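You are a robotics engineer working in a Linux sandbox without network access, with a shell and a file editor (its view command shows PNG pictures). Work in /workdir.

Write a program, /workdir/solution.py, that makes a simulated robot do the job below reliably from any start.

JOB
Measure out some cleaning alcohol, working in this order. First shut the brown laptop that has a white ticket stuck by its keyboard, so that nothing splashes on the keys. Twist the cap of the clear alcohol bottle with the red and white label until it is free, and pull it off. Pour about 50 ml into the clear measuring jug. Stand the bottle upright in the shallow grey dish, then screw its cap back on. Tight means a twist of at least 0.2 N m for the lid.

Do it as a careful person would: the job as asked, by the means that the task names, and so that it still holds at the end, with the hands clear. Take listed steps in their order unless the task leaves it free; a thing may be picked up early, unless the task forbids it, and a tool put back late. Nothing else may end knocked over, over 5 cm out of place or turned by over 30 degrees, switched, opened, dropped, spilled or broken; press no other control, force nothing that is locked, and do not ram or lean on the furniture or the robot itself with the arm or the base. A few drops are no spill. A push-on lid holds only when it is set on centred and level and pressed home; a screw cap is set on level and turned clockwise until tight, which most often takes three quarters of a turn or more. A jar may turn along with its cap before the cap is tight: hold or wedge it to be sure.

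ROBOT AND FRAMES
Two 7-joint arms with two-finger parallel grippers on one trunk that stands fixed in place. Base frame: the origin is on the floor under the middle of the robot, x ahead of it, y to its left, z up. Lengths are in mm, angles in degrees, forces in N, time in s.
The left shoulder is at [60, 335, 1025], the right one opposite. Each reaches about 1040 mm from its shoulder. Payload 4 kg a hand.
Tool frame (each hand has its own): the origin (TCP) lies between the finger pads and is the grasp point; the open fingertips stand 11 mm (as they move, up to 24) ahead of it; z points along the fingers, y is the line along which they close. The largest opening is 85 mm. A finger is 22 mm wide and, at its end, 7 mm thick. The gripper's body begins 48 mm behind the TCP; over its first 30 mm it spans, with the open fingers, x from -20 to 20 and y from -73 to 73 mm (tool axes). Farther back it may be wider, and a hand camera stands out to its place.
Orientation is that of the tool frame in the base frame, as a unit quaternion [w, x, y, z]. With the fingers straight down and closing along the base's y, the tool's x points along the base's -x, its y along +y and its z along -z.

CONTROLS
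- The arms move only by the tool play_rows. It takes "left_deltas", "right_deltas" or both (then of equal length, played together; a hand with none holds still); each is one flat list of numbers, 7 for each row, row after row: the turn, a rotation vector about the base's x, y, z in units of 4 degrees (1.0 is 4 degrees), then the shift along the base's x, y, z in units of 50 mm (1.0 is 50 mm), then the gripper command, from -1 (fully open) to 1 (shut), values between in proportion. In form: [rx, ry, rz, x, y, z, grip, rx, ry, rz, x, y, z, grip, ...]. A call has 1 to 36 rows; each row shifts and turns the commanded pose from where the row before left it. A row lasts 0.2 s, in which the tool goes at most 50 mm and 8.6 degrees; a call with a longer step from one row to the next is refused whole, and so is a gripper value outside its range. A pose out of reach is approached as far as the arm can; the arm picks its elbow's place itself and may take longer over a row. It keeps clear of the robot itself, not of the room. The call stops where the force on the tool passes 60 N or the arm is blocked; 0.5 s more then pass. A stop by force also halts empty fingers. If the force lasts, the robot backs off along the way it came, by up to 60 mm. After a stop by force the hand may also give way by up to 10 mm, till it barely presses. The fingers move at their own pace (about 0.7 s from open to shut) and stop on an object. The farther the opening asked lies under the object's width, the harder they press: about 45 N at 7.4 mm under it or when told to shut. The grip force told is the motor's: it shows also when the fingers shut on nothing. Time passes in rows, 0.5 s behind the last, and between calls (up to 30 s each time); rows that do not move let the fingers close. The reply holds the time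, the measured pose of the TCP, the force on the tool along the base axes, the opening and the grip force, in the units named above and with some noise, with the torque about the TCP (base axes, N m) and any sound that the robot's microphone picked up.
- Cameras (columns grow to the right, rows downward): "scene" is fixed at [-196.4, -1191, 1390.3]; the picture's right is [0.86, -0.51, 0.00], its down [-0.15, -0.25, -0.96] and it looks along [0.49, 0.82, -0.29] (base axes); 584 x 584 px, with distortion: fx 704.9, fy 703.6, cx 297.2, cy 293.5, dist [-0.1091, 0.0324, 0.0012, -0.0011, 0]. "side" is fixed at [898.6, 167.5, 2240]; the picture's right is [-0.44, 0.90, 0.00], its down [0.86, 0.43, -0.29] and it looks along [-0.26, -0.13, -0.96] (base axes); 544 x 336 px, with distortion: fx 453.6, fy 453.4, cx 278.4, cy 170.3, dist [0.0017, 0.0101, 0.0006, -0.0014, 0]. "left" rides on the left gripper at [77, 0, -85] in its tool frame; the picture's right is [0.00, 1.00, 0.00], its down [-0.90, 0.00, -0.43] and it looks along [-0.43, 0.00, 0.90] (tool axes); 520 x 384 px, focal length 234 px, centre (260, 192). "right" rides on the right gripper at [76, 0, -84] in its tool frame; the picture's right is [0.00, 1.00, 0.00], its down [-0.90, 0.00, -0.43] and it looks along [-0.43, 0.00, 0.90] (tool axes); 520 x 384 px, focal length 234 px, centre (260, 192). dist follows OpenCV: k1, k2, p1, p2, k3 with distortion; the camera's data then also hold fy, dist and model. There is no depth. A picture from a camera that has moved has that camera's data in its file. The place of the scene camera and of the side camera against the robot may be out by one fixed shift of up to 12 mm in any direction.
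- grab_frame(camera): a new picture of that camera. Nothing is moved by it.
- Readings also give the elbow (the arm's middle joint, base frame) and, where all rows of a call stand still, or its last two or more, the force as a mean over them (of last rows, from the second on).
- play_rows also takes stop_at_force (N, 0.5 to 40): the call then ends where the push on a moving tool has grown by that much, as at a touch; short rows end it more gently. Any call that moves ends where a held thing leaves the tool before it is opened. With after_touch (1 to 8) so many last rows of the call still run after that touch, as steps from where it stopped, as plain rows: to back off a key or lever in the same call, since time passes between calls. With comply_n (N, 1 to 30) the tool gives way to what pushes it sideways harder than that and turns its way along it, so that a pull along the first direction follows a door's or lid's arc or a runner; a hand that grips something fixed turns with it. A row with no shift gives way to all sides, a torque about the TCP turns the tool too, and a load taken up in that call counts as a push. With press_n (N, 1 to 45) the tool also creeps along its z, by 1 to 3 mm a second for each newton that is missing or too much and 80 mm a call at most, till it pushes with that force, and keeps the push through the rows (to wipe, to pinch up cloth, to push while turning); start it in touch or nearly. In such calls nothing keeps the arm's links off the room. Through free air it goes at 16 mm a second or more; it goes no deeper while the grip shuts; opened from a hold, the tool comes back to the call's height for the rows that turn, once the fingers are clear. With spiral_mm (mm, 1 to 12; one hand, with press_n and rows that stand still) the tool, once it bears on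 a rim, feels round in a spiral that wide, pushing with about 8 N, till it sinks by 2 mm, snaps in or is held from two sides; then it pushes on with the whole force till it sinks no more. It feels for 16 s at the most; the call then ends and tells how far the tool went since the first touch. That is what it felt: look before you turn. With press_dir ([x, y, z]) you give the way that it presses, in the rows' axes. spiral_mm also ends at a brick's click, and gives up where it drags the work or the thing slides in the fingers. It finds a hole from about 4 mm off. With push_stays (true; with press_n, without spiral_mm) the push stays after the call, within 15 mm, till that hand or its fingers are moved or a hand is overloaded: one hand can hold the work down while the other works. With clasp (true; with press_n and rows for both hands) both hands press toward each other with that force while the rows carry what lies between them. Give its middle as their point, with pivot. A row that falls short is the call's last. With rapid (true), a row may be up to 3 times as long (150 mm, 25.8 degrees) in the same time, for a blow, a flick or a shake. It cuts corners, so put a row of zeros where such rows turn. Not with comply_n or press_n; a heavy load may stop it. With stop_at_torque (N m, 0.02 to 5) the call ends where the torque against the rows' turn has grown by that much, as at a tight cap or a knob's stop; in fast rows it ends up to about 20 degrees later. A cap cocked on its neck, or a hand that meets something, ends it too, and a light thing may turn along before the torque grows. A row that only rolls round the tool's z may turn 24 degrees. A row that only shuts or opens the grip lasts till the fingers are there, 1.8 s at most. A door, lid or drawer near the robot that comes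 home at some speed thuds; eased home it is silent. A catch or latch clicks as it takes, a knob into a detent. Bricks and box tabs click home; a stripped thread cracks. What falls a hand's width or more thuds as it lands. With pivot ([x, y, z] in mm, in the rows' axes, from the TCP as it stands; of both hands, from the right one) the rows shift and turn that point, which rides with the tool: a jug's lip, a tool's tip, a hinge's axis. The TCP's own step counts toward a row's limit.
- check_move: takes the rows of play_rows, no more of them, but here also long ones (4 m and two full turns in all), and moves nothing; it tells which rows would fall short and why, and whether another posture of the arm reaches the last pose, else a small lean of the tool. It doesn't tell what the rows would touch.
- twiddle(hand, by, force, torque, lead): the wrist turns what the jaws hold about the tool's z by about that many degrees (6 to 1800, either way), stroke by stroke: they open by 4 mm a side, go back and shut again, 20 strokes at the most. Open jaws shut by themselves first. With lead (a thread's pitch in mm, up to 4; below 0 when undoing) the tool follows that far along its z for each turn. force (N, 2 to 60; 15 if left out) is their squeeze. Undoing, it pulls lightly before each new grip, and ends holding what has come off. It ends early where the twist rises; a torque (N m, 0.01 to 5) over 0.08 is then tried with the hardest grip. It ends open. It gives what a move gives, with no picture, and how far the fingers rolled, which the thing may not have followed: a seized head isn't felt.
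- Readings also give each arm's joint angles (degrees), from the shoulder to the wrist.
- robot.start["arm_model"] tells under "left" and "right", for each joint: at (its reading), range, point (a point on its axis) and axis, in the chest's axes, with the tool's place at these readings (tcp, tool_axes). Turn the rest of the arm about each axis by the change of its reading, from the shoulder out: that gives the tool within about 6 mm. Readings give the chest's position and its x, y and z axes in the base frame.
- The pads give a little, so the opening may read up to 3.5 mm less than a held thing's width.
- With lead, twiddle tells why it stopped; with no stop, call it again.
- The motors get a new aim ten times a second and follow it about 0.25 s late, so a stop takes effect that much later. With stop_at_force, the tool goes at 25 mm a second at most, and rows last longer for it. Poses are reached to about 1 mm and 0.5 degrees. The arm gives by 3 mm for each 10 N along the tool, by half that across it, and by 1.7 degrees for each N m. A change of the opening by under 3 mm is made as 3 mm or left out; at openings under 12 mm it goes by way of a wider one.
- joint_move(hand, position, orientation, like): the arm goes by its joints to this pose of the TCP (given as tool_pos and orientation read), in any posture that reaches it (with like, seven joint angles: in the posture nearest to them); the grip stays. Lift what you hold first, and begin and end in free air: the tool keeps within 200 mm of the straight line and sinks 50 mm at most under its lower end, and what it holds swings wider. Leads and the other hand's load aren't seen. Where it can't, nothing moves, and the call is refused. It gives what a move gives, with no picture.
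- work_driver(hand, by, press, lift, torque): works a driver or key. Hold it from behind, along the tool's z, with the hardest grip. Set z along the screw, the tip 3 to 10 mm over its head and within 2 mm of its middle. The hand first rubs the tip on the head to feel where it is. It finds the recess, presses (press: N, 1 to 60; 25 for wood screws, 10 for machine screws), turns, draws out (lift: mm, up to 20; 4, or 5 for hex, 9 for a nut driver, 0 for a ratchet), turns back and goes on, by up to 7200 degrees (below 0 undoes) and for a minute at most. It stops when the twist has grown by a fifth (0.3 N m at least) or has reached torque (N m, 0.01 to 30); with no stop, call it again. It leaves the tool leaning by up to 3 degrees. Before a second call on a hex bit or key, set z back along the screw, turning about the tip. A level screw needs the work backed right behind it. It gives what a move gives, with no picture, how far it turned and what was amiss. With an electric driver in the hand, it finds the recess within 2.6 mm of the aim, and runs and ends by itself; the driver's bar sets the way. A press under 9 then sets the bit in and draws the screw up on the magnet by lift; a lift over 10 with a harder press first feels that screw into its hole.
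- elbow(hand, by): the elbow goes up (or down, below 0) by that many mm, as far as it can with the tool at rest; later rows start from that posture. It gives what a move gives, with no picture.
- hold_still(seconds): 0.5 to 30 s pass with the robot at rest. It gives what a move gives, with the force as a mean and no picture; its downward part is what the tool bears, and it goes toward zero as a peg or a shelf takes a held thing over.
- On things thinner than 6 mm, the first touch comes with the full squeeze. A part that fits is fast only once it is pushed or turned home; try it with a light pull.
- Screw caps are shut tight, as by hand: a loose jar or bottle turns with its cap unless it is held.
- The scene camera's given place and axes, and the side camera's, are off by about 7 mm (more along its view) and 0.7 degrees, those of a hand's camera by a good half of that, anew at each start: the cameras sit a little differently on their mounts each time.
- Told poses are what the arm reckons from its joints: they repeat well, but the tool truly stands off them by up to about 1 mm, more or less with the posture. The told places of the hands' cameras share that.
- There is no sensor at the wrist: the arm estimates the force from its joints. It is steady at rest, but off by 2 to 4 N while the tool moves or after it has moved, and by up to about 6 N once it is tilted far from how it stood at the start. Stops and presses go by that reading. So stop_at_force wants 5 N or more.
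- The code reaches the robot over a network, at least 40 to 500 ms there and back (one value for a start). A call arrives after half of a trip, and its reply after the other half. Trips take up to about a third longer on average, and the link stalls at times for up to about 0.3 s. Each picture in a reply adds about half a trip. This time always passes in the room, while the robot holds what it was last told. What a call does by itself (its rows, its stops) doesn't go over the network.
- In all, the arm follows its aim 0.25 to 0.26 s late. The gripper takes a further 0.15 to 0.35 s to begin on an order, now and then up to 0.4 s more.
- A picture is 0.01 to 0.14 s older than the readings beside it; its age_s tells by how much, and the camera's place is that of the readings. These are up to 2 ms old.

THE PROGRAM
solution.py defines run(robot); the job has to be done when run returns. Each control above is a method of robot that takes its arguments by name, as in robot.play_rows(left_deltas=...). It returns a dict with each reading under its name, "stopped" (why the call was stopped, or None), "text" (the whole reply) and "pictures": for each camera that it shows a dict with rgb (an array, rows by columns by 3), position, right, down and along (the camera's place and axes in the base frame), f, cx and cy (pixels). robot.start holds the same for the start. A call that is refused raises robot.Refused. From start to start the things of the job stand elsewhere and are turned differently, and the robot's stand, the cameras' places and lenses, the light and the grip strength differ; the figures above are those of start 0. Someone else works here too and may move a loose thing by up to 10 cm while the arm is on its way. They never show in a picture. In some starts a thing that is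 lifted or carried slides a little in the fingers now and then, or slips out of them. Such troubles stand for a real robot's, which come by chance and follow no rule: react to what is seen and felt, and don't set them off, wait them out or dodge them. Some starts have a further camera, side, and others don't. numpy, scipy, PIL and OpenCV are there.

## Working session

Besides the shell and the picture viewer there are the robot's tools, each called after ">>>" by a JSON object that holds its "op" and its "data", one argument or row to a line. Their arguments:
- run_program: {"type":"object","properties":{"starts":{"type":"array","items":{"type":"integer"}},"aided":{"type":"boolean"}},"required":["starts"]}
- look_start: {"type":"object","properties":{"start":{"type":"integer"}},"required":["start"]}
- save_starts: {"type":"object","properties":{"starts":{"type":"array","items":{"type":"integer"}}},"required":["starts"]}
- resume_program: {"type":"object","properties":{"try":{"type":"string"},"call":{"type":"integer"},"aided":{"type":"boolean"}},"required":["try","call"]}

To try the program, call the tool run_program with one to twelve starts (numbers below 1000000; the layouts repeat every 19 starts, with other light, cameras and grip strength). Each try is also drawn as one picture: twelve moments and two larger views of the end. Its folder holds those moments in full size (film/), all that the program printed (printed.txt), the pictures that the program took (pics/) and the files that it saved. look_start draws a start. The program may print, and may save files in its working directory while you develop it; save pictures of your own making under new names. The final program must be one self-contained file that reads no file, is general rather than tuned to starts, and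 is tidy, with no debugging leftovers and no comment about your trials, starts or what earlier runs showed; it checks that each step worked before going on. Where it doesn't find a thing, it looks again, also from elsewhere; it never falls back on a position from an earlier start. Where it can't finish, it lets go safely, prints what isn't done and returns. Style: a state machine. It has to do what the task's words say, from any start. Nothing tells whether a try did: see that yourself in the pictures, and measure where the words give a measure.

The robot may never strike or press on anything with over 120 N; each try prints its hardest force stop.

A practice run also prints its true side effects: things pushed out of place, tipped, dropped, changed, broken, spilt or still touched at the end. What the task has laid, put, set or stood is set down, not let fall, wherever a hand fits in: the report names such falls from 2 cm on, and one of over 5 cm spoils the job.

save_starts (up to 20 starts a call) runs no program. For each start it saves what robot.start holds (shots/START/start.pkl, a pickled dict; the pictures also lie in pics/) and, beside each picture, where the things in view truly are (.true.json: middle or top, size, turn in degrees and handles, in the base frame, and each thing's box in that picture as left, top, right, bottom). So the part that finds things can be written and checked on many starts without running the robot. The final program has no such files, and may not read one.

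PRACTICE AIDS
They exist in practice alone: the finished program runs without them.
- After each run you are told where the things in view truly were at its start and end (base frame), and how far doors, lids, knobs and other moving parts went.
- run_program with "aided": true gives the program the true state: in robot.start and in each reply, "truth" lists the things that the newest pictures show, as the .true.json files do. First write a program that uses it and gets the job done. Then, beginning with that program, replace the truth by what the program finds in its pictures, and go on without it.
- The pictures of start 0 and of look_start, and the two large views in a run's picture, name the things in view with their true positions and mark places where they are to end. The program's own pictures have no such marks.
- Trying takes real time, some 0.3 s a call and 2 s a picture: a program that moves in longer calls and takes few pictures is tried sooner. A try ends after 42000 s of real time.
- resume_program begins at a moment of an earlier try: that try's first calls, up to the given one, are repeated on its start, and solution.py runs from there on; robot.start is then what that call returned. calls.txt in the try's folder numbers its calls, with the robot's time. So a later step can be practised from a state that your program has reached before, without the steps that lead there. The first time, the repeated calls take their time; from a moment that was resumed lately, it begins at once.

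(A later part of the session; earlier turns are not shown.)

View /workdir/view/m.png

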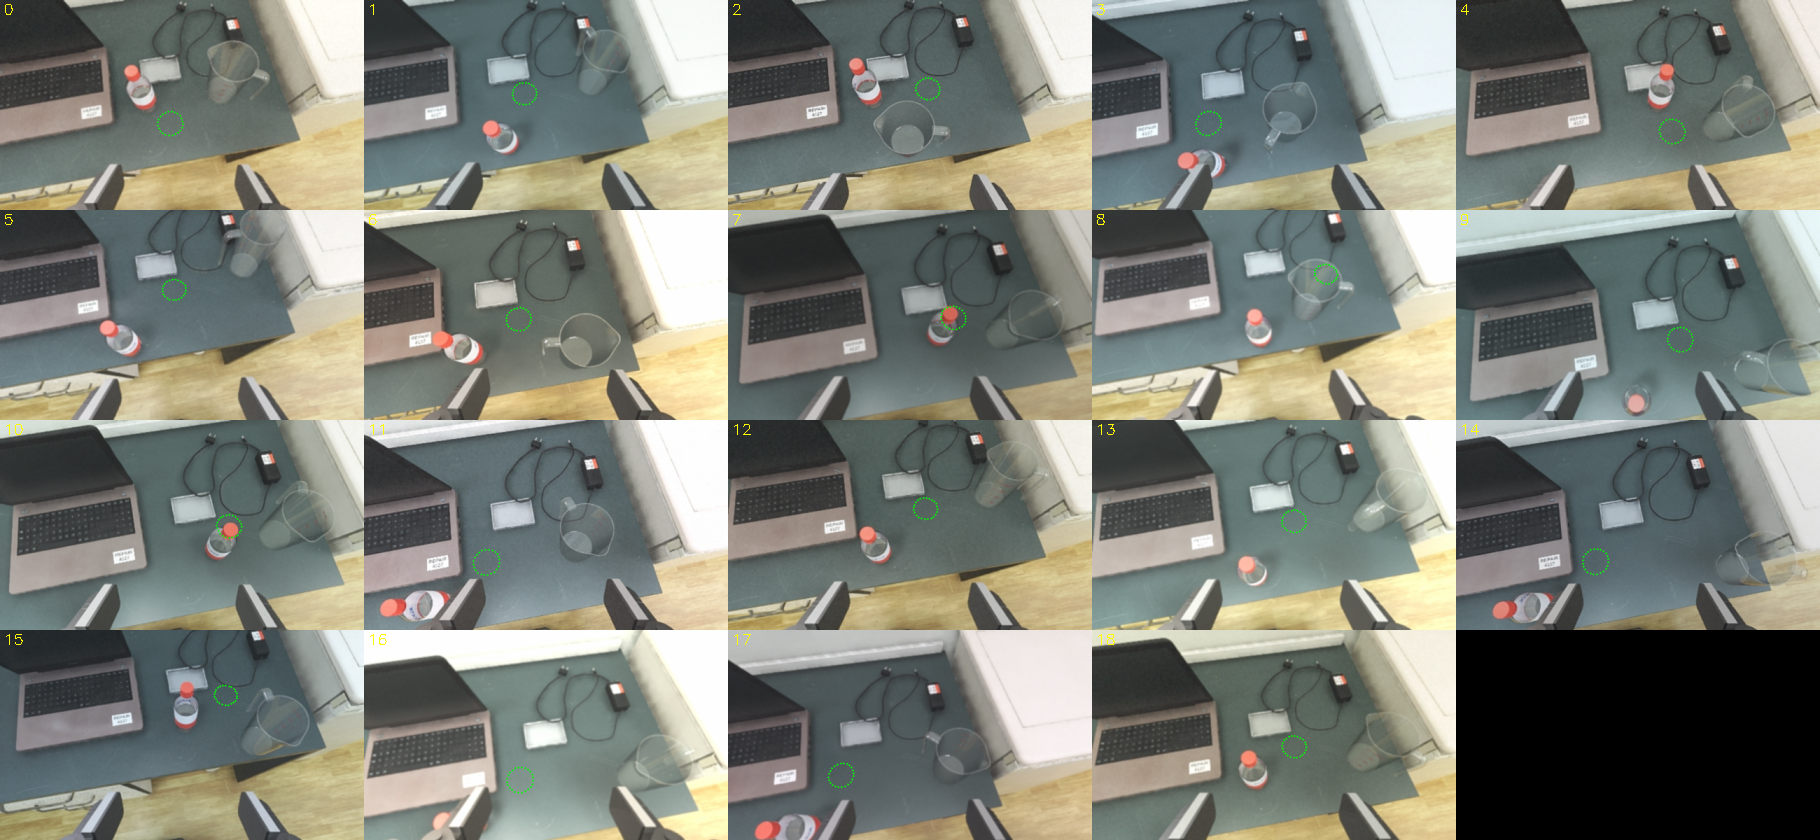

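```bash
cd /workdir; wc -l src/*.py dev/*; cat src/a_geom.py src/b_view.py src/c_flat.py
```

```text
   72 src/a_geom.py
  181 src/b_view.py
  134 src/c_flat.py
  227 src/d_bottle.py
  179 src/e_body.py
  177 src/f_plan.py
  327 src/g_job.py
   28 dev/cal.py
   36 dev/kin.py
   23 dev/log.py
    2 dev/mk.sh
    2 dev/mk2.sh
   15 dev/mont.py
   29 dev/rec.py
   10 dev/summ.py
   64 dev/t.py
   16 dev/vis.py
   24 dev/x1.py
    7 dev/x2.py
    7 dev/x3.py
   20 dev/x4.py
   10 dev/x5.py
   99 dev/x_lib.py
 1689 total
import cv2
import numpy as np
from scipy.optimize import least_squares
from scipy.spatial.transform import Rotation

UP = np.array([0.0, 0.0, 1.0])
HANDS = ("left", "right")


# ---------------------------------------------------------------- geometry

def unit(v):
    v = np.asarray(v, float)
    return v / np.linalg.norm(v, axis=-1, keepdims=True)


def apart(a, b):
    """The level distance between two places."""
    return float(np.linalg.norm((a - b)[:2]))


def turn(axis, degrees):
    x, y, z = unit(axis)
    k = np.array([[0, -z, y], [z, 0, -x], [-y, x, 0]])
    a = np.radians(degrees)
    return np.eye(3) + np.sin(a) * k + (1 - np.cos(a)) * k @ k


def rotvec(matrix):
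    return Rotation.from_matrix(matrix).as_rotvec(degrees=True)


def from_rotvec(vector):
    return Rotation.from_rotvec(vector, degrees=True).as_matrix()


def heading(azimuth):
    a = np.radians(azimuth)
    return np.stack([np.cos(a), np.sin(a), 0 * a], -1)


def azimuth_of(v):
    return float(np.degrees(np.arctan2(v[1], v[0])))


def tool_axes(azimuth, pitch):
    """Tool frame with the fingers along azimuth, pitch below level, and the camera on top."""
    c, s = np.cos(np.radians(pitch)), np.sin(np.radians(pitch))
    z = heading(azimuth) * c - UP * s
    x = heading(azimuth) * s + UP * c
    return np.column_stack([x, np.cross(z, x), z])


def pose_in(reply, hand):
    w, x, y, z = reply[hand + "_orientation"]
    return np.array(reply[hand + "_tool_pos"], float), Rotation.from_quat([x, y, z, w]).as_matrix()


def box(xs, ys, zs):
    return np.array([[x, y, z] for x in xs for y in ys for z in zs], float)


def line(a, b, n):
    """Points inside the segment a-b, each with its direction."""
    a, b = np.asarray(a, float), np.asarray(b, float)
    return a + np.outer((np.arange(n) + 0.5) / n, b - a), np.tile(unit(b - a), (n, 1))


def fingertip(opening):
    """How far the fingertips stand ahead of the TCP."""
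    return float(np.interp(opening, [0, 30, 45, 60, 75, 85], [24, 22.8, 21, 18.3, 14.5, 11]))


# ---------------------------------------------------------------- pictures

def told_mount(picture, tool):
    """Place and axes of a hand's camera in its tool frame, as the robot tells them."""
    u, _, vt = np.linalg.svd(np.array([picture["right"], picture["down"], picture["along"]]))
    return (np.array(picture["position"]) - tool[0]) @ tool[1], u @ vt @ tool[1]


def turned_mount(mount, spin):
    """The mount turned about the open pads, which keeps them where they are in the picture."""
    pads, q = np.array([10.0, 0, -10]), from_rotvec(spin)
    return pads + q @ (mount[0] - pads), mount[1] @ q.T


class View:
    """A hand camera's picture, placed by the tool's pose and the camera's mount."""

    def __init__(self, picture, tool, opening, mount):
        self.tool, self.opening = tool, opening
        self.mount_at(mount)
        self.f, self.centre = picture["f"], np.array([picture["cx"], picture["cy"]]) - 0.5
        self.rgb = cv2.GaussianBlur(picture["rgb"].astype(np.float32), (0, 0), 0.7)
        r, g, b = self.rgb.transpose(2, 0, 1)
        light, red, full = (r + g + b) / 3, r - (g + b) / 2, r + (g + b) / 2 + 24
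        self.redness = red / full
        self.layers = {"light": light / (cv2.GaussianBlur(light, (0, 0), 6) + 12),
                       "red": red / cv2.GaussianBlur(full, (0, 0), 6)}
        self.free = np.ones(self.rgb.shape[:2], np.float32)
        self._hide_fingers()

    def mount_at(self, mount):
        self.eye, self.axes = self.tool[0] + self.tool[1] @ mount[0], mount[1] @ self.tool[1].T
        return self

    def _hide_fingers(self):
        gap, tip = self.opening / 2, fingertip(self.opening)
        parts = [box((-20, 24), (-42, 42), (-52, -70))]
        for side in (1, -1):
            pad = box((-12, 12), (gap - 1, gap + 9), (tip + 1, tip - 38))
            back = box((-12, 12), (gap + 8, gap + 15), (tip - 14, tip - 38))
            link = np.vstack([box((-20, 20), (gap - 2, gap + 30), (tip - 38,)),
                              box((-20, 20), (8, 75), (-60,))])
            parts += [p * [1, side, 1] for p in (pad, back, link)]
        for part in parts:
            self.hide(part @ self.tool[1].T + self.tool[0])
        self.free = cv2.erode(self.free, np.ones((7, 7), np.uint8), borderValue=0)

    def project(self, points):
        c = (np.asarray(points, float) - self.eye) @ self.axes.T
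        return c[..., :2] / np.maximum(c[..., 2:], 1.0) * self.f + self.centre

    def ray(self, uv):
        uv = (np.asarray(uv, float) - self.centre) / self.f
        return unit(np.concatenate([uv, np.ones_like(uv[..., :1])], -1) @ self.axes)

    def on_level(self, uv, z):
        d = self.ray(uv)
        return self.eye + d * ((z - self.eye[2]) / d[..., 2:])

    @staticmethod
    def sample(image, uv):
        flat = np.clip(uv, -9, 9999).astype(np.float32).reshape(-1, uv.shape[-2], 2)
        values = cv2.remap(image, flat, None, cv2.INTER_LINEAR, borderMode=cv2.BORDER_REPLICATE)
        return values.reshape(uv.shape[:-1] + image.shape[2:]).astype(float)

    def sees(self, points):
        return self.sample(self.free, self.project(points)) > 0.5

    def hide(self, points):
        """Leaves out the part of the picture that a body with these corners covers."""
        if np.all((points - self.eye) @ self.axes[2] > 10):
            cv2.fillConvexPoly(self.free, cv2.convexHull(np.round(self.project(points)).astype(np.int32)), 0)

    def normals(self, points, tangents):
        """Image places of a curve's points, and unit vectors to the curve's right hand."""
        uv = self.project(points)
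        t = self.project(points + 0.1 * tangents) - uv
        t /= np.linalg.norm(t, axis=-1, keepdims=True) + 1e-9
        return uv, np.stack([-t[..., 1], t[..., 0]], -1)

    def response(self, layer, kind, uv, normal):
        """How much of an edge is at uv: a rise or fall along the normal, either, or a thin line."""
        image = self.layers[layer]
        if kind == "line":
            a, b = (self.sample(image, uv + k * normal) for k in (2.2, -2.2))
            return self.sample(image, uv) - np.maximum(a, b)
        step = self.sample(image, uv + normal) - self.sample(image, uv - normal)
        return {"rise": step, "fall": -step, "step": np.abs(step)}[kind]


class Edge:
    """A curve of a thing's model and what it looks like in one view."""

    def __init__(self, view, curve, layer, kind, least=0.04, masked=True):
        self.view, (self.points, self.tangents) = view, curve
        self.layer, self.kind, self.least, self.masked = layer, kind, least, masked

    def visible(self):
        if self.masked:
            return self.view.sees(self.points)
        uv = self.view.project(self.points)
        return np.all((uv > 2) & (uv < np.array(self.view.free.shape[::-1]) - 3), -1)

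    def strength(self):
        uv, normal = self.view.normals(self.points, self.tangents)
        r = self.view.response(self.layer, self.kind, uv, normal)
        return np.clip(r / (3 * self.least), -0.3, 1) * self.visible()

    def match(self, reach):
        """The strongest such edge within reach pixels of each point: its place, normal, and if found."""
        uv, normal = self.view.normals(self.points, self.tangents)
        offsets = np.arange(-reach - 0.5, reach + 0.6, 0.5)
        r = self.view.response(self.layer, self.kind, uv[:, None] + offsets[:, None] * normal[:, None],
                               normal[:, None])
        peak = (r[:, 1:-1] >= r[:, :-2]) & (r[:, 1:-1] > r[:, 2:])
        merit = np.where(peak, r[:, 1:-1] * (1 - 0.4 * (offsets[1:-1] / reach) ** 2), 0)
        rows, k = np.arange(len(uv)), merit.argmax(1) + 1
        before, top, after = r[rows, k - 1], r[rows, k], r[rows, k + 1]
        shift = offsets[k] + 0.25 * np.clip((after - before) / (2 * top - before - after + 1e-9), -1, 1)
        return uv + shift[:, None] * normal, normal, (merit.max(1) > self.least) & self.visible()


def edge_score(edges):
    return sum(e.strength().sum() for e in edges) / sum(len(e.points) for e in edges)


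def fit_edges(model, guess, spread, reaches=(6, 4, 2.5, 2)):
    """Moves a model's parameters till its edges lie on the pictures'.

    Returns them, and for each edge the share of its visible points that found their match.
    """
    guess, spread = np.array(guess, float), np.array(spread, float)
    params = guess.copy()
    for reach in reaches:
        matches = [e.match(reach) for e in model(params)]

        def misses(p):
            return [((e.view.project(e.points) - uv) * n).sum(1)[ok]
                    for e, (uv, n, ok) in zip(model(p), matches)]

        def cost(p):
            miss = np.concatenate(misses(p)) / max(0.6, reach / 4)
            return np.append(np.sign(miss) * np.sqrt(np.log1p(miss ** 2)), (p - guess) / spread)

        params = least_squares(cost, params, x_scale=spread, max_nfev=12).x
    shares = [np.sum(np.abs(m) < 0.6 * reach) / max(e.visible().sum(), 3) for e, m in zip(model(params), misses(params))]
    return params, np.array(shares)


PAD_STRIP = dict(x=10.5, inner=44.0, outer=49.45, front=7.8, back=-26.5)


def mount_error(views):
    """The shift of a hand's camera (tool axes), from the light strips on the open fingers' pads."""
    s = PAD_STRIP

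    def model(shift):
        edges = []
        for view in views:
            for side in (1, -1):
                ends = [(s["inner"], s["front"]), (s["inner"], s["back"]), (s["outer"], s["back"]),
                        (s["outer"], s["front"] - 18), (s["outer"], s["front"])]
                p = [view.tool[1] @ (np.array([s["x"], side * y, z]) - shift) + view.tool[0] for y, z in ends]
                inward = "fall" if side > 0 else "rise"
                edges += [Edge(view, line(p[0], p[1], 14), "light", inward, 0.1, False),
                          Edge(view, line(p[1], p[2], 6), "light", inward, 0.06, False),
                          Edge(view, line(p[2], p[3], 8), "light", inward, 0.1, False),
                          Edge(view, line(p[4], p[0], 5), "light", "step", 0.06, False)]
        return edges

    edges = model(np.zeros(3))
    steps = np.arange(-12, 12.1, 0.8)
    shifts = box(steps, steps, steps)
    score = np.zeros(len(shifts))
    for e in edges:
        points = e.points[None] - (shifts @ e.view.tool[1].T)[:, None]
        score += Edge(e.view, (points, e.tangents), e.layer, e.kind, e.least, False).strength().sum(1)
    shift, shares = fit_edges(model, shifts[score.argmax()], (2, 2, 2), (2.5, 2))
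    return shift if shares.mean() > 0.5 else None



# ---------------------------------------------------------------- laptop, dish and jug

JUG = dict(height=145.0, radius=60.0, spout=72.0, handle=102.0)
LAPTOP = dict(hinge=26.0, lid=270.0, depth=277.0, half=192.0, shut=32.0)
DISH = dict(half=(65.0, 45.0), rim=12.0)


def joined(curves):
    return np.vstack([c[0] for c in curves]), np.vstack([c[1] for c in curves])


def sides(xs, ys, z, spacing):
    """The four sides of a level rectangle, counter-clockwise."""
    corners = box(xs, ys, (z,))[[0, 2, 3, 1, 0]]
    return [line(a + 3 * unit(b - a), b - 3 * unit(b - a), max(3, int(np.linalg.norm(b - a) / spacing)))
            for a, b in zip(corners, corners[1:])]


def jug_rim():
    angles = np.linspace(20, 340, 55)
    rim = heading(angles) * (59 + 12 * np.exp(-((angles - 180) / 23) ** 2))[:, None] + (JUG["height"] - 1) * UP
    return (rim[1:] + rim[:-1]) / 2, unit(np.diff(rim, axis=0))


# Level edges in each thing's own frame, with heights over the desk, and how they look.
# The laptop's origin lies under its hinge, with x away from its user; its edges are the ticket's
# and the keyboard's. The jug's x points to its handle.
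SHAPES = {
    "laptop": [(joined(sides((-250, -211), (-163, -100), 20, 5)), "light", "fall", 0.04),
               (joined(sides((-168, -44), (-172, 172), 20, 18)), "light", "rise", 0.06)],
    "dish": [(side, "light", "fall", 0.07) for side in sides((-65, 65), (-45, 45), 11, 8)],
    "jug": [(jug_rim(), "light", "line", 0.02)],
}
TURNS = {"laptop": np.arange(-45, 46, 2.5), "dish": np.arange(0, 180, 5), "jug": np.arange(0, 360, 12)}
LEAST_MATCH = {"laptop": 0.5, "dish": 0.33, "jug": 0.55}


class Placed:
    """Where a thing stands: its origin on the desk and its turn."""

    def __init__(self, x, y, z, yaw):
        self.origin, self.yaw, self.axes = np.array([x, y, z], float), float(yaw), turn(UP, yaw)

    def point(self, own):
        return np.asarray(own, float) @ self.axes.T + self.origin

    def own(self, points):
        return (points - self.origin) @ self.axes


def shape_edges(name, placed, views):
    return [Edge(view, (placed.point(points), tangents @ placed.axes.T), *looks)
            for (points, tangents), *looks in SHAPES[name] for view in views]


def likely_places(name, views, around, span, count=4, cell=3.0):
    """The places and turns on the desk at which the pictures hold most of a thing's edges."""
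    n = int(span / cell)
    rim = int(max(np.linalg.norm(part[0][0][:, :2], axis=1).max() for part in SHAPES[name]) / cell) + 2
    steps = np.arange(-n - rim, n + rim + 1) * cell
    grid = box(steps, steps, (0,)).reshape(len(steps), len(steps), 3) + around
    score, evidence = np.zeros((len(TURNS[name]), 2 * n + 1, 2 * n + 1), np.float32), {}
    for (points, tangents), *looks in SHAPES[name]:
        level = grid + points[0, 2] * UP
        weight = np.maximum(sum(view.sees(level) * 1.0 for view in views), 1) ** -0.7
        for plane, yaw in zip(score, TURNS[name]):
            cells = np.round(points @ turn(UP, yaw).T / cell).astype(int) + rim
            for (i, j, _), tangent in zip(cells, tangents):
                way = round((azimuth_of(tangent) + yaw) / 22.5) % 16 * 22.5
                if (way, *looks) not in evidence:
                    total = sum(Edge(view, (level, heading(way)), *looks).strength() for view in views)
                    evidence[(way, *looks)] = (total * weight).astype(np.float32)
                plane += evidence[(way, *looks)][i:i + 2 * n + 1, j:j + 2 * n + 1]
    best, found = score.max(0), []
    for _ in range(count):
        i, j = np.unravel_index(best.argmax(), best.shape)
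        found.append((*grid[i + rim, j + rim, :2], TURNS[name][score[:, i, j].argmax()]))
        best[max(i - 6, 0):i + 7, max(j - 6, 0):j + 7] = -np.inf
    return found


def find_shape(name, views, around, span):
    """Finds the laptop, the dish or the jug within span of a place on the desk, or gives None."""
    def model(p):
        return shape_edges(name, Placed(p[0], p[1], around[2], p[2]), views)

    for guess in likely_places(name, views, around, span):
        (x, y, yaw), shares = fit_edges(model, guess, (6, 6, 8), (5, 3.5, 3))
        seen = np.array([e.visible().mean() for e in model((x, y, yaw))]).reshape(-1, len(views))
        if np.min((shares.reshape(seen.shape) * seen).sum(1) / np.maximum(seen.sum(1), 0.8)) > LEAST_MATCH[name]:
            return Placed(x, y, around[2], yaw)
    return None


def still_there(name, view, placed):
    """Whether the edges of a partly hidden thing lie where they did."""
    def model(p):
        return shape_edges(name, Placed(p[0], p[1], placed.origin[2], p[2]), [view])

    p, shares = fit_edges(model, (*placed.origin[:2], placed.yaw), (3, 3, 3), (3, 2.5))
    seen = np.array([e.visible().sum() for e in model(p)])
    return shares @ seen > 0.45 * max(seen.sum(), 14) and apart(p, placed.origin) < 7


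def roughness(views, points):
    """The share of a patch of desk that shows edges, in the picture in which it looks barest."""
    def share(view):
        light = view.sample(view.layers["light"], view.project(points) + np.array([[[0, 0]], [[2, 0]], [[0, 2]]]))
        return np.mean((np.ptp(light, axis=0) > 0.07) | ~view.sees(points))

    return min(share(view) for view in views)


def lid_angle(views, laptop):
    """How far the lid stands open, from the edges of its dark outline."""
    def score(angle):
        out = np.array([-np.cos(np.radians(angle)), 0, np.sin(np.radians(angle))])
        corners = [laptop.point(r * out + [0, side * LAPTOP["half"], LAPTOP["hinge"]])
                   for r, side in ((40, -1), (LAPTOP["lid"], -1), (LAPTOP["lid"], 1), (40, 1))]
        total = 0
        for view in views:
            facing = np.cross(corners[1] - corners[0], corners[2] - corners[1]) @ (view.eye - corners[0]) > 0
            curve = joined([line(a, b, 20) for a, b in zip(corners, corners[1:])])
            total += Edge(view, curve, "light", "rise" if facing else "fall", 0.06).strength().sum()
            inside = np.vstack([line(a, b, 8)[0] for a, b in zip(line(corners[0], corners[1], 8)[0],
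                                                                 line(corners[3], corners[2], 8)[0])])
            light = view.sample(view.rgb.mean(2), view.project(inside))
            total -= np.sum((light > np.median(view.rgb)) * view.sees(inside))
        return total

    angles = np.arange(0, 125.0)
    return float(angles[np.convolve([score(a) for a in angles], np.ones(3), "same").argmax()])
```

```bash
cd /workdir; cat src/d_bottle.py src/e_body.py
```

```text
# ---------------------------------------------------------------- bottle and cap

# Heights over the bottle's foot.
BOTTLE = dict(radius=32.4, inner=31.0, band=34.3, white=60.2, label=101.6, ring=150.0, ring_top=151.7, mouth=168.0)
CAP = dict(radius=15.0, seat=155.0, height=16.0)
RING_RADIUS, GRIP_HEIGHT = 14.85, 80.0


class Round:
    """A round thing: the middle of its underside, and its axis."""

    def __init__(self, foot, axis=UP):
        self.foot, self.axis = np.asarray(foot, float), unit(axis)

    def at(self, height):
        return self.foot + height * self.axis

    def lean(self):
        return float(np.degrees(np.arccos(np.clip(self.axis[2], -1, 1))))

    def in_tool(self, tool):
        return Round((self.foot - tool[0]) @ tool[1], self.axis @ tool[1])

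    def carried_by(self, tool):
        return Round(tool[0] + tool[1] @ self.foot, tool[1] @ self.axis)

    def changed(self, shift, spin=(0, 0, 0)):
        """Shifted, and turned about the height at which it is gripped."""
        axis = from_rotvec(np.array(spin, float)) @ self.axis
        return Round(self.at(GRIP_HEIGHT) + shift - GRIP_HEIGHT * axis, axis)

    def facing(self, view, radius):
        """The way to the camera and across it, and half the angle of the wall that the camera sees."""
        out = view.eye - self.foot
        out = out - (out @ self.axis) * self.axis + [1e-6, 0, 0]
        half = np.degrees(np.arccos(min(radius / np.linalg.norm(out), 1)))
        return unit(out), np.cross(self.axis, unit(out)), half

    def hoop(self, view, height, radius, first, last, n):
        """Part of a circle round the axis; the angles count from the side that faces the camera."""
        near, across, _ = self.facing(view, radius)
        a = np.radians(first + (np.arange(n) + 0.5) / n * (last - first))[:, None]
        return self.at(height) + radius * (np.cos(a) * near + np.sin(a) * across), np.cos(a) * across - np.sin(a) * near

    def flanks(self, view, low, high, radius, n):
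        near, across, half = self.facing(view, radius)
        left, right = (radius * (np.cos(a) * near + np.sin(a) * across) for a in np.radians([-half, half]))
        return joined([line(self.at(low) + right, self.at(high) + right, n),
                       line(self.at(high) + left, self.at(low) + left, n)])

    def corners(self, radius, low, high):
        across = unit(np.cross(self.axis, [0.6, 0.8, 0.01]))
        return np.array([self.at(h) + radius * turn(self.axis, a) @ across
                         for a in range(0, 360, 30) for h in (low, high)])


def cap_edges(cap, view):
    """The red outline of the cap, all but its lower edge."""
    half = cap.facing(view, CAP["radius"])[2]
    edges = [Edge(view, cap.hoop(view, CAP["height"], CAP["radius"], half, 360 - half, 20), "red", "fall")]
    return edges + [Edge(view, cap.flanks(view, 1, CAP["height"] - 1, CAP["radius"], 4), "red", "fall")]


def ring_edges(bottle, view):
    """The outline of the red ring under the cap, on the bare neck."""
    half = bottle.facing(view, CAP["radius"])[2]
    return [Edge(view, bottle.hoop(view, BOTTLE["ring"], RING_RADIUS, -half - 4, half + 4, 20), "red", "fall"),
            Edge(view, bottle.hoop(view, BOTTLE["ring_top"], RING_RADIUS, half + 8, 352 - half, 20), "red", "fall")]


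def label_edges(bottle, view):
    r = BOTTLE["radius"]
    half = 0.85 * bottle.facing(view, r)[2]
    return [Edge(view, bottle.hoop(view, BOTTLE["band"], r, -half, half, 12), "red", "fall"),
            Edge(view, bottle.hoop(view, BOTTLE["white"], r, -half, half, 12), "red", "rise"),
            Edge(view, bottle.flanks(view, BOTTLE["band"] + 2, BOTTLE["white"] - 2, r, 4), "red", "fall"),
            Edge(view, bottle.hoop(view, BOTTLE["label"], r, -half, half, 12), "light", "step"),
            Edge(view, bottle.hoop(view, BOTTLE["label"], r, 85, 275, 24), "light", "step")]


def bottle_edges(bottle, view, capped):
    neck = ring_edges(bottle, view)
    if capped:
        neck = neck[:1] + cap_edges(Round(bottle.at(CAP["seat"]), bottle.axis), view)
    return neck + label_edges(bottle, view)


def red_spots(view):
    """The middles of the picture's red patches."""
    count, _, stats, middles = cv2.connectedComponentsWithStats(((view.redness > 0.2) * view.free).astype(np.uint8))
    return [middles[k] for k in range(1, count) if stats[k, cv2.CC_STAT_AREA] >= 12]


def matched(edges, shares):
    """The share of the edges' visible length in the picture that was found."""
    lengths = np.array([np.linalg.norm(np.diff(e.view.project(e.points), axis=0), axis=1).clip(0, 2).mean()
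                        * e.visible().sum() for e in edges])
    return float(shares @ lengths / max(lengths.sum(), 60))


def find_bottle(views, desks, capped):
    """Finds the bottle standing at one of these heights, or gives None."""
    top = CAP["seat"] + CAP["height"] / 2 if capped else BOTTLE["ring"]
    band, guesses = (BOTTLE["band"] + BOTTLE["white"]) / 2, []
    for view in views:
        for spot in red_spots(view):
            ray = view.ray(spot)
            for height, behind in ((top, 0), (band, 0.8 * BOTTLE["radius"])):
                guesses += [view.on_level(spot, z + height) - height * UP + behind * unit(ray * [1, 1, 0])
                            for z in desks if ray[2] < -0.15 and z + height < view.eye[2] - 30]

    def model(foot):
        return [e for view in views for e in bottle_edges(Round(foot), view, capped)]

    def colour(foot):
        total = 0
        for view in views:
            bottle = Round(foot)
            red = np.vstack([bottle.hoop(view, top, 12, 0, 360, 6)[0], bottle.hoop(view, 50, 30, -50, 50, 6)[0]])
            plain = np.vstack([bottle.hoop(view, top, 30, 60, 300, 6)[0], bottle.hoop(view, 88, 30, -50, 50, 6)[0]])
            for points, sign in ((red, 1), (plain, -1)):
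                total += sign * np.sum((view.sample(view.redness, view.project(points)) > 0.2) * view.sees(points))
        return total

    best, best_match = None, 0.55
    for guess in sorted(guesses, key=colour, reverse=True)[:3]:
        pixels = max(view.f / np.linalg.norm(guess - view.eye) for view in views)
        foot, shares = fit_edges(model, guess, (10, 10, 10 if len(desks) > 1 else 1),
                                 np.geomspace(max(8, 16 * pixels), 2.5, 5))
        if matched(model(foot), shares) > best_match:
            best, best_match = Round(foot), matched(model(foot), shares)
    return best


def fit_standing(views, guess, capped, rise):
    """The upright bottle near a guess, whose height may be off by rise, or None."""
    def model(p):
        return [e for view in views for e in bottle_edges(guess.changed(p), view, capped)]

    pixels = views[-1].f / np.linalg.norm(guess.at(GRIP_HEIGHT) - views[-1].eye)
    shift, shares = fit_edges(model, np.zeros(3), (4, 4, rise), np.geomspace(max(5 * pixels, 5), 2.5, 5))
    return guess.changed(shift) if matched(model(shift), shares) > 0.5 else None


def fit_with_mount(views, guess, capped, mount):
    """The upright bottle and the camera's true mount, from pictures taken on the way to the bottle."""
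    def mounted(p):
        place, axes = turned_mount(mount, p[3:6])
        return place + p[6:], axes

    def model(p):
        return [e for view in views for e in bottle_edges(guess.changed(p[:3]), view.mount_at(mounted(p)), capped)]

    p, shares = fit_edges(model, np.zeros(9), (3, 3, 3, 0.4, 0.4, 0.4, 0.3, 0.3, 0.3), (7, 4, 2.5, 2))
    return (guess.changed(p[:3]), mounted(p)) if matched(model(p), shares) > 0.5 else (None, mount)


def fit_held(view, guess, capped):
    """The bottle in the camera's own hand, where it may have slid and turned between the pads, or None."""
    across = view.tool[1][:, 1]

    def posed(p):
        return guess.changed(p[:3], p[3] * across)

    def model(p):
        ring, label = ring_edges(posed(p), view), label_edges(posed(p), view)
        return ring[:1 if capped else 2] + [label[1], *label[3:]]

    tries = [np.array([*(slid * guess.axis + out * np.cross(across, guess.axis)), lean])
             for slid in np.arange(-24, 12.1, 0.75) for out in (-3, 0, 3) for lean in (-4, -2, 0, 2, 4)]
    best, best_match = None, 0.5
    for start in [np.zeros(4), max(tries, key=lambda p: edge_score(model(p)))]:
        p, shares = fit_edges(model, start, (2, 2, 2, 1.5), (7, 5, 3, 2.5))
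        if shares.mean() > best_match and shares[0] > 0.5:
            best, best_match = posed(p), shares.mean()
        if best_match > 0.75:
            break
    return best


def cap_height(view, bottle):
    """The height of the cap's lower edge over the bottle's foot, or None if no cap is on the neck."""
    def step(height):
        uv, normal = view.normals(*bottle.hoop(view, height, CAP["radius"], -45, 45, 24))
        red = [view.sample(view.redness, view.project(bottle.hoop(view, height + up, CAP["radius"], -45, 45, 24)[0]))
               for up in (1.5, 4, 6.5)]
        return np.mean(view.response("red", "fall", uv, normal).clip(0) * (np.min(red, 0) > 0.2))

    height = max(np.arange(BOTTLE["ring_top"] + 1.5, BOTTLE["mouth"] + 1, 0.1), key=step)
    return float(height) if step(height) > 0.03 else None


def liquid_level(view, bottle):
    """The height at which the liquid covers the far inside of the label, or None if that cannot be seen."""
    heights = np.arange(BOTTLE["label"] - 4, BOTTLE["band"] - 6, -0.25)
    hoops = np.array([Round(bottle.at(h)).hoop(view, 0, BOTTLE["inner"], 152, 208, 29)[0] for h in heights])
    rgb = view.sample(view.rgb, view.project(hoops))
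    green = np.median(rgb / np.median(rgb[:30], (0, 1)) @ [-0.5, 1, -0.5], 1)
    green = np.where(heights > BOTTLE["white"] + 8, green.clip(0), green)
    steps = np.convolve(green, np.r_[np.ones(12), 0, -np.ones(12)] / 12, "valid")
    level = np.average(heights[12:-12], weights=(steps - 0.8 * steps.max()).clip(1e-9))
    return float(level) if steps.max() > 0.015 and level > BOTTLE["band"] + 3.5 else None


def fit_cap(view, guess, spread):
    """The cap seen from above near a guess, or None."""
    def model(p):
        return cap_edges(guess.changed(p), view)

    p, shares = fit_edges(model, np.zeros(3), spread, (16, 8, 4, 2.5))
    return guess.changed(p) if shares[0] > 0.5 else None


def fit_neck(view, guess):
    """The open bottle seen from above near a guess, by the ring on its neck, or None."""
    def model(p):
        return ring_edges(guess.changed(p), view)

    p, shares = fit_edges(model, np.zeros(3), (4, 4, 0.5), (8, 4, 2.5))
    return guess.changed(p) if matched(model(p), shares) > 0.5 else None


def hide_bottle(view, bottle):
    view.hide(bottle.corners(BOTTLE["radius"] + 4, 0, BOTTLE["label"]))
    view.hide(bottle.corners(CAP["radius"] + 4, BOTTLE["label"], CAP["seat"] + CAP["height"]))

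# ---------------------------------------------------------------- the robot

LONGEST_LEVER = 800.0


class Trouble(Exception):
    """A step did not work."""


class Arm:
    """One arm's kinematics, from the robot's own model of it."""

    def __init__(self, model, chest):
        self.at = np.array(model["at"])
        self.low, self.high = np.array(model["range"], float).T
        self.points, self.axes = np.array(model["point"]) + chest, unit(model["axis"])
        self.tcp, self.tool = np.array(model["tcp"]) + chest, np.array(model["tool_axes"]).T
        self.shoulder = np.append(self.points[0, :2], self.points[1, 2])
        self.upper = np.linalg.norm(self.points[3] - self.shoulder)
        self.fore = np.linalg.norm(self.points[5] - self.points[3])
        self.hand = np.linalg.norm(self.tcp - self.points[5])

    def forward(self, angles):
        r, t, points, axes = np.eye(3), np.zeros(3), [], []
        for point, axis, change in zip(self.points, self.axes, angles - self.at):
            points.append(r @ point + t)
            axes.append(r @ axis)
            q = turn(axes[-1], change)
            r, t = q @ r, q @ (t - points[-1]) + points[-1]
        return r @ self.tcp + t, r @ self.tool, np.array(points), np.array(axes)

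    def solve(self, pose, angles):
        """Joint angles for the pose, with the rolling joints drawn to their middles, or None."""
        angles = np.array(angles, float)
        for step in range(50):
            tcp, tool, points, axes = self.forward(angles)
            miss = np.append(pose[0] - tcp, 200 * np.radians(rotvec(pose[1] @ tool.T)))
            if step > 20 and np.linalg.norm(miss) < 1:
                return angles
            jacobian = np.hstack([np.cross(axes, tcp - points), 200 * axes]).T
            inverse = jacobian.T @ np.linalg.inv(jacobian @ jacobian.T + 100 * np.eye(6))
            pull = -angles * [0, 0, 0.3, 0, 0.03, 0, 0.03] * (step < 20)
            change = np.degrees(inverse @ miss) + pull - inverse @ jacobian @ pull
            angles = np.clip(angles + change * min(1, 20 / np.abs(change).max()), self.low + 3, self.high - 3)
        return None

    def posture(self, pose):
        """An elbow-up posture for the pose that leaves the wrist room to turn both ways, or None."""
        base = np.sign(self.axes[0, 2]) * azimuth_of(self.elbow_and_wrist(pose)[1] - self.shoulder)
        found = [self.solve(pose, [base, 25, 0, 95, roll, bend, 0]) for bend in (-45, 45) for roll in (-60, 60)]
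        found = [q for q in found if q is not None]
        return min(found, key=lambda q: np.sum(q[[2, 4, 6]] ** 2 * [3, 1, 1]), default=None)

    def elbow_and_wrist(self, pose):
        wrist = pose[0] - self.hand * pose[1][:, 2]
        along, span = unit(wrist - self.shoulder), np.linalg.norm(wrist - self.shoulder)
        out = min((span ** 2 + self.upper ** 2 - self.fore ** 2) / (2 * span), self.upper)
        return self.shoulder + out * along + np.sqrt(self.upper ** 2 - out ** 2) * unit(UP - along[2] * along), wrist

    def slack(self, pose):
        """About how many mm the pose lies within what the arm reaches and can lift itself from; below 0 outside it."""
        elbow, wrist = self.elbow_and_wrist(pose)
        span = np.linalg.norm(wrist - self.shoulder)
        bend = np.degrees(np.arccos(np.clip(unit(wrist - elbow) @ pose[1][:, 2], -1, 1)))
        lever = 0.6 * apart(wrist, self.shoulder) + 0.4 * apart(pose[0], self.shoulder)
        return min(self.upper + self.fore - 8 - span, span - 265, 4 * (self.high[5] - 8 - bend), LONGEST_LEVER - lever)


def between(a, b, step, degrees):
    """Poses on the straight way from a to b, eased in and out."""
    spin = rotvec(b[1] @ a[1].T)
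    rows = max(np.linalg.norm(b[0] - a[0]) / step, np.linalg.norm(spin) / degrees)
    n = int(np.ceil(rows)) + (2 if rows > 2 else 0) or 1
    speed = np.minimum(1, np.minimum(np.arange(1, n + 1), np.arange(n, 0, -1)) / 3) if rows > 2 else np.ones(n)
    return [(a[0] + s * (b[0] - a[0]), from_rotvec(s * spin) @ a[1]) for s in np.cumsum(speed) / speed.sum()]


class Body:
    """The robot's controls in terms of poses: (place, axes) of a tool in the base frame."""

    def __init__(self, robot):
        self.robot, self.reply = robot, robot.start
        chest = np.array(self.reply["chest position"])
        self.arms = {h: Arm(self.reply["arm_model"][h], chest) for h in HANDS}
        self.asked = {h: 85.0 for h in HANDS}
        self.mounts = {h: told_mount(self.reply["pictures"][h], self.pose(h)) for h in HANDS}
        self.settled = True

    def pose(self, hand):
        return pose_in(self.reply, hand)

    def opening(self, hand):
        return self.reply[hand + "_grip_width"]

    def rest(self, seconds=0.5):
        self.reply, self.settled = self.robot.hold_still(seconds=seconds), True

    def shot(self, hand):
        """A new picture with the tool's pose and opening."""
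        if not self.settled:
            self.rest()
        return self.robot.grab_frame(camera=hand)["pictures"][hand], self.pose(hand), self.opening(hand)

    def look(self, hand):
        return View(*self.shot(hand), self.mounts[hand])

    def correct_mount(self, hand):
        """Finds where the camera truly sits, from the open fingers in the first picture."""
        start = self.robot.start
        view = View(start["pictures"][hand], pose_in(start, hand), self.opening(hand), self.mounts[hand])
        shift = mount_error([view])
        if shift is not None:
            self.mounts[hand] = self.mounts[hand][0] + shift, self.mounts[hand][1]

    def rows(self, hand, poses):
        rows, before = [], self.pose(hand)
        for pose in poses:
            rows.append([*(rotvec(pose[1] @ before[1].T) / 4), *((pose[0] - before[0]) / 50),
                         1 - 2 * self.asked[hand] / 85])
            before = pose
        return [{hand + "_deltas": [float(v) for row in rows[i:i + 36] for v in row]}
                for i in range(0, len(rows), 36)]

    def follow(self, hand, poses, **options):
        """Plays one row for each pose; tells why it stopped early, or None."""
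        for call in self.rows(hand, poses):
            self.reply, self.settled = self.robot.play_rows(**call, **options), False
            if self.reply["stopped"]:
                break
        return self.reply["stopped"]

    def can_follow(self, hand, poses):
        poses = poses[::-1][::int(np.ceil(len(poses) / 36))][::-1]
        return hand + " hand would fall short" not in self.robot.check_move(**self.rows(hand, poses)[0])

    def arrived(self, hand, pose):
        here = self.pose(hand)
        return np.linalg.norm(here[0] - pose[0]) < 5 and np.linalg.norm(rotvec(here[1] @ pose[1].T)) < 3

    def move(self, hand, *stations, step=35.0, degrees=6.0):
        """Goes through the poses on straight lines."""
        poses = [self.pose(hand)]
        for station in stations:
            poses += between(poses[-1], station, step, degrees)
        stopped = self.follow(hand, poses[1:])
        if not stopped and not self.arrived(hand, poses[-1]):
            stopped = self.follow(hand, between(self.pose(hand), poses[-1], step / 2, degrees / 2))
        if stopped or not self.arrived(hand, poses[-1]):
            raise Trouble(f"the {hand} hand did not get to its place: {stopped or 'out of reach'}")

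    def shift(self, hand, by, step=35.0):
        place, axes = self.pose(hand)
        self.move(hand, (place + by, axes), step=step)

    def touch(self, hand, by, force):
        """Shifts slowly till something resists with that force; tells whether something did."""
        place, axes = self.pose(hand)
        shares = np.linspace(0, 1, int(np.linalg.norm(by) / 2.5) + 2)[1:]
        return bool(self.follow(hand, [(place + s * by, axes) for s in shares], stop_at_force=force))

    def swing(self, hand, pose):
        """Goes to a pose in free air by the joints, into a good posture; on a straight line if that is refused."""
        like = self.arms[hand].posture(pose)
        x, y, z, w = Rotation.from_matrix(pose[1]).as_quat().tolist()
        if like is not None:
            try:
                self.reply = self.robot.joint_move(hand=hand, position=pose[0].tolist(),
                                                   orientation=[w, x, y, z], like=like.tolist())
                self.settled = False
            except self.robot.Refused:
                pass
        if not self.arrived(hand, pose):
            self.move(hand, pose)

    def grip(self, hand, opening):
        self.asked[hand] = opening
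        self.follow(hand, [self.pose(hand)])
```

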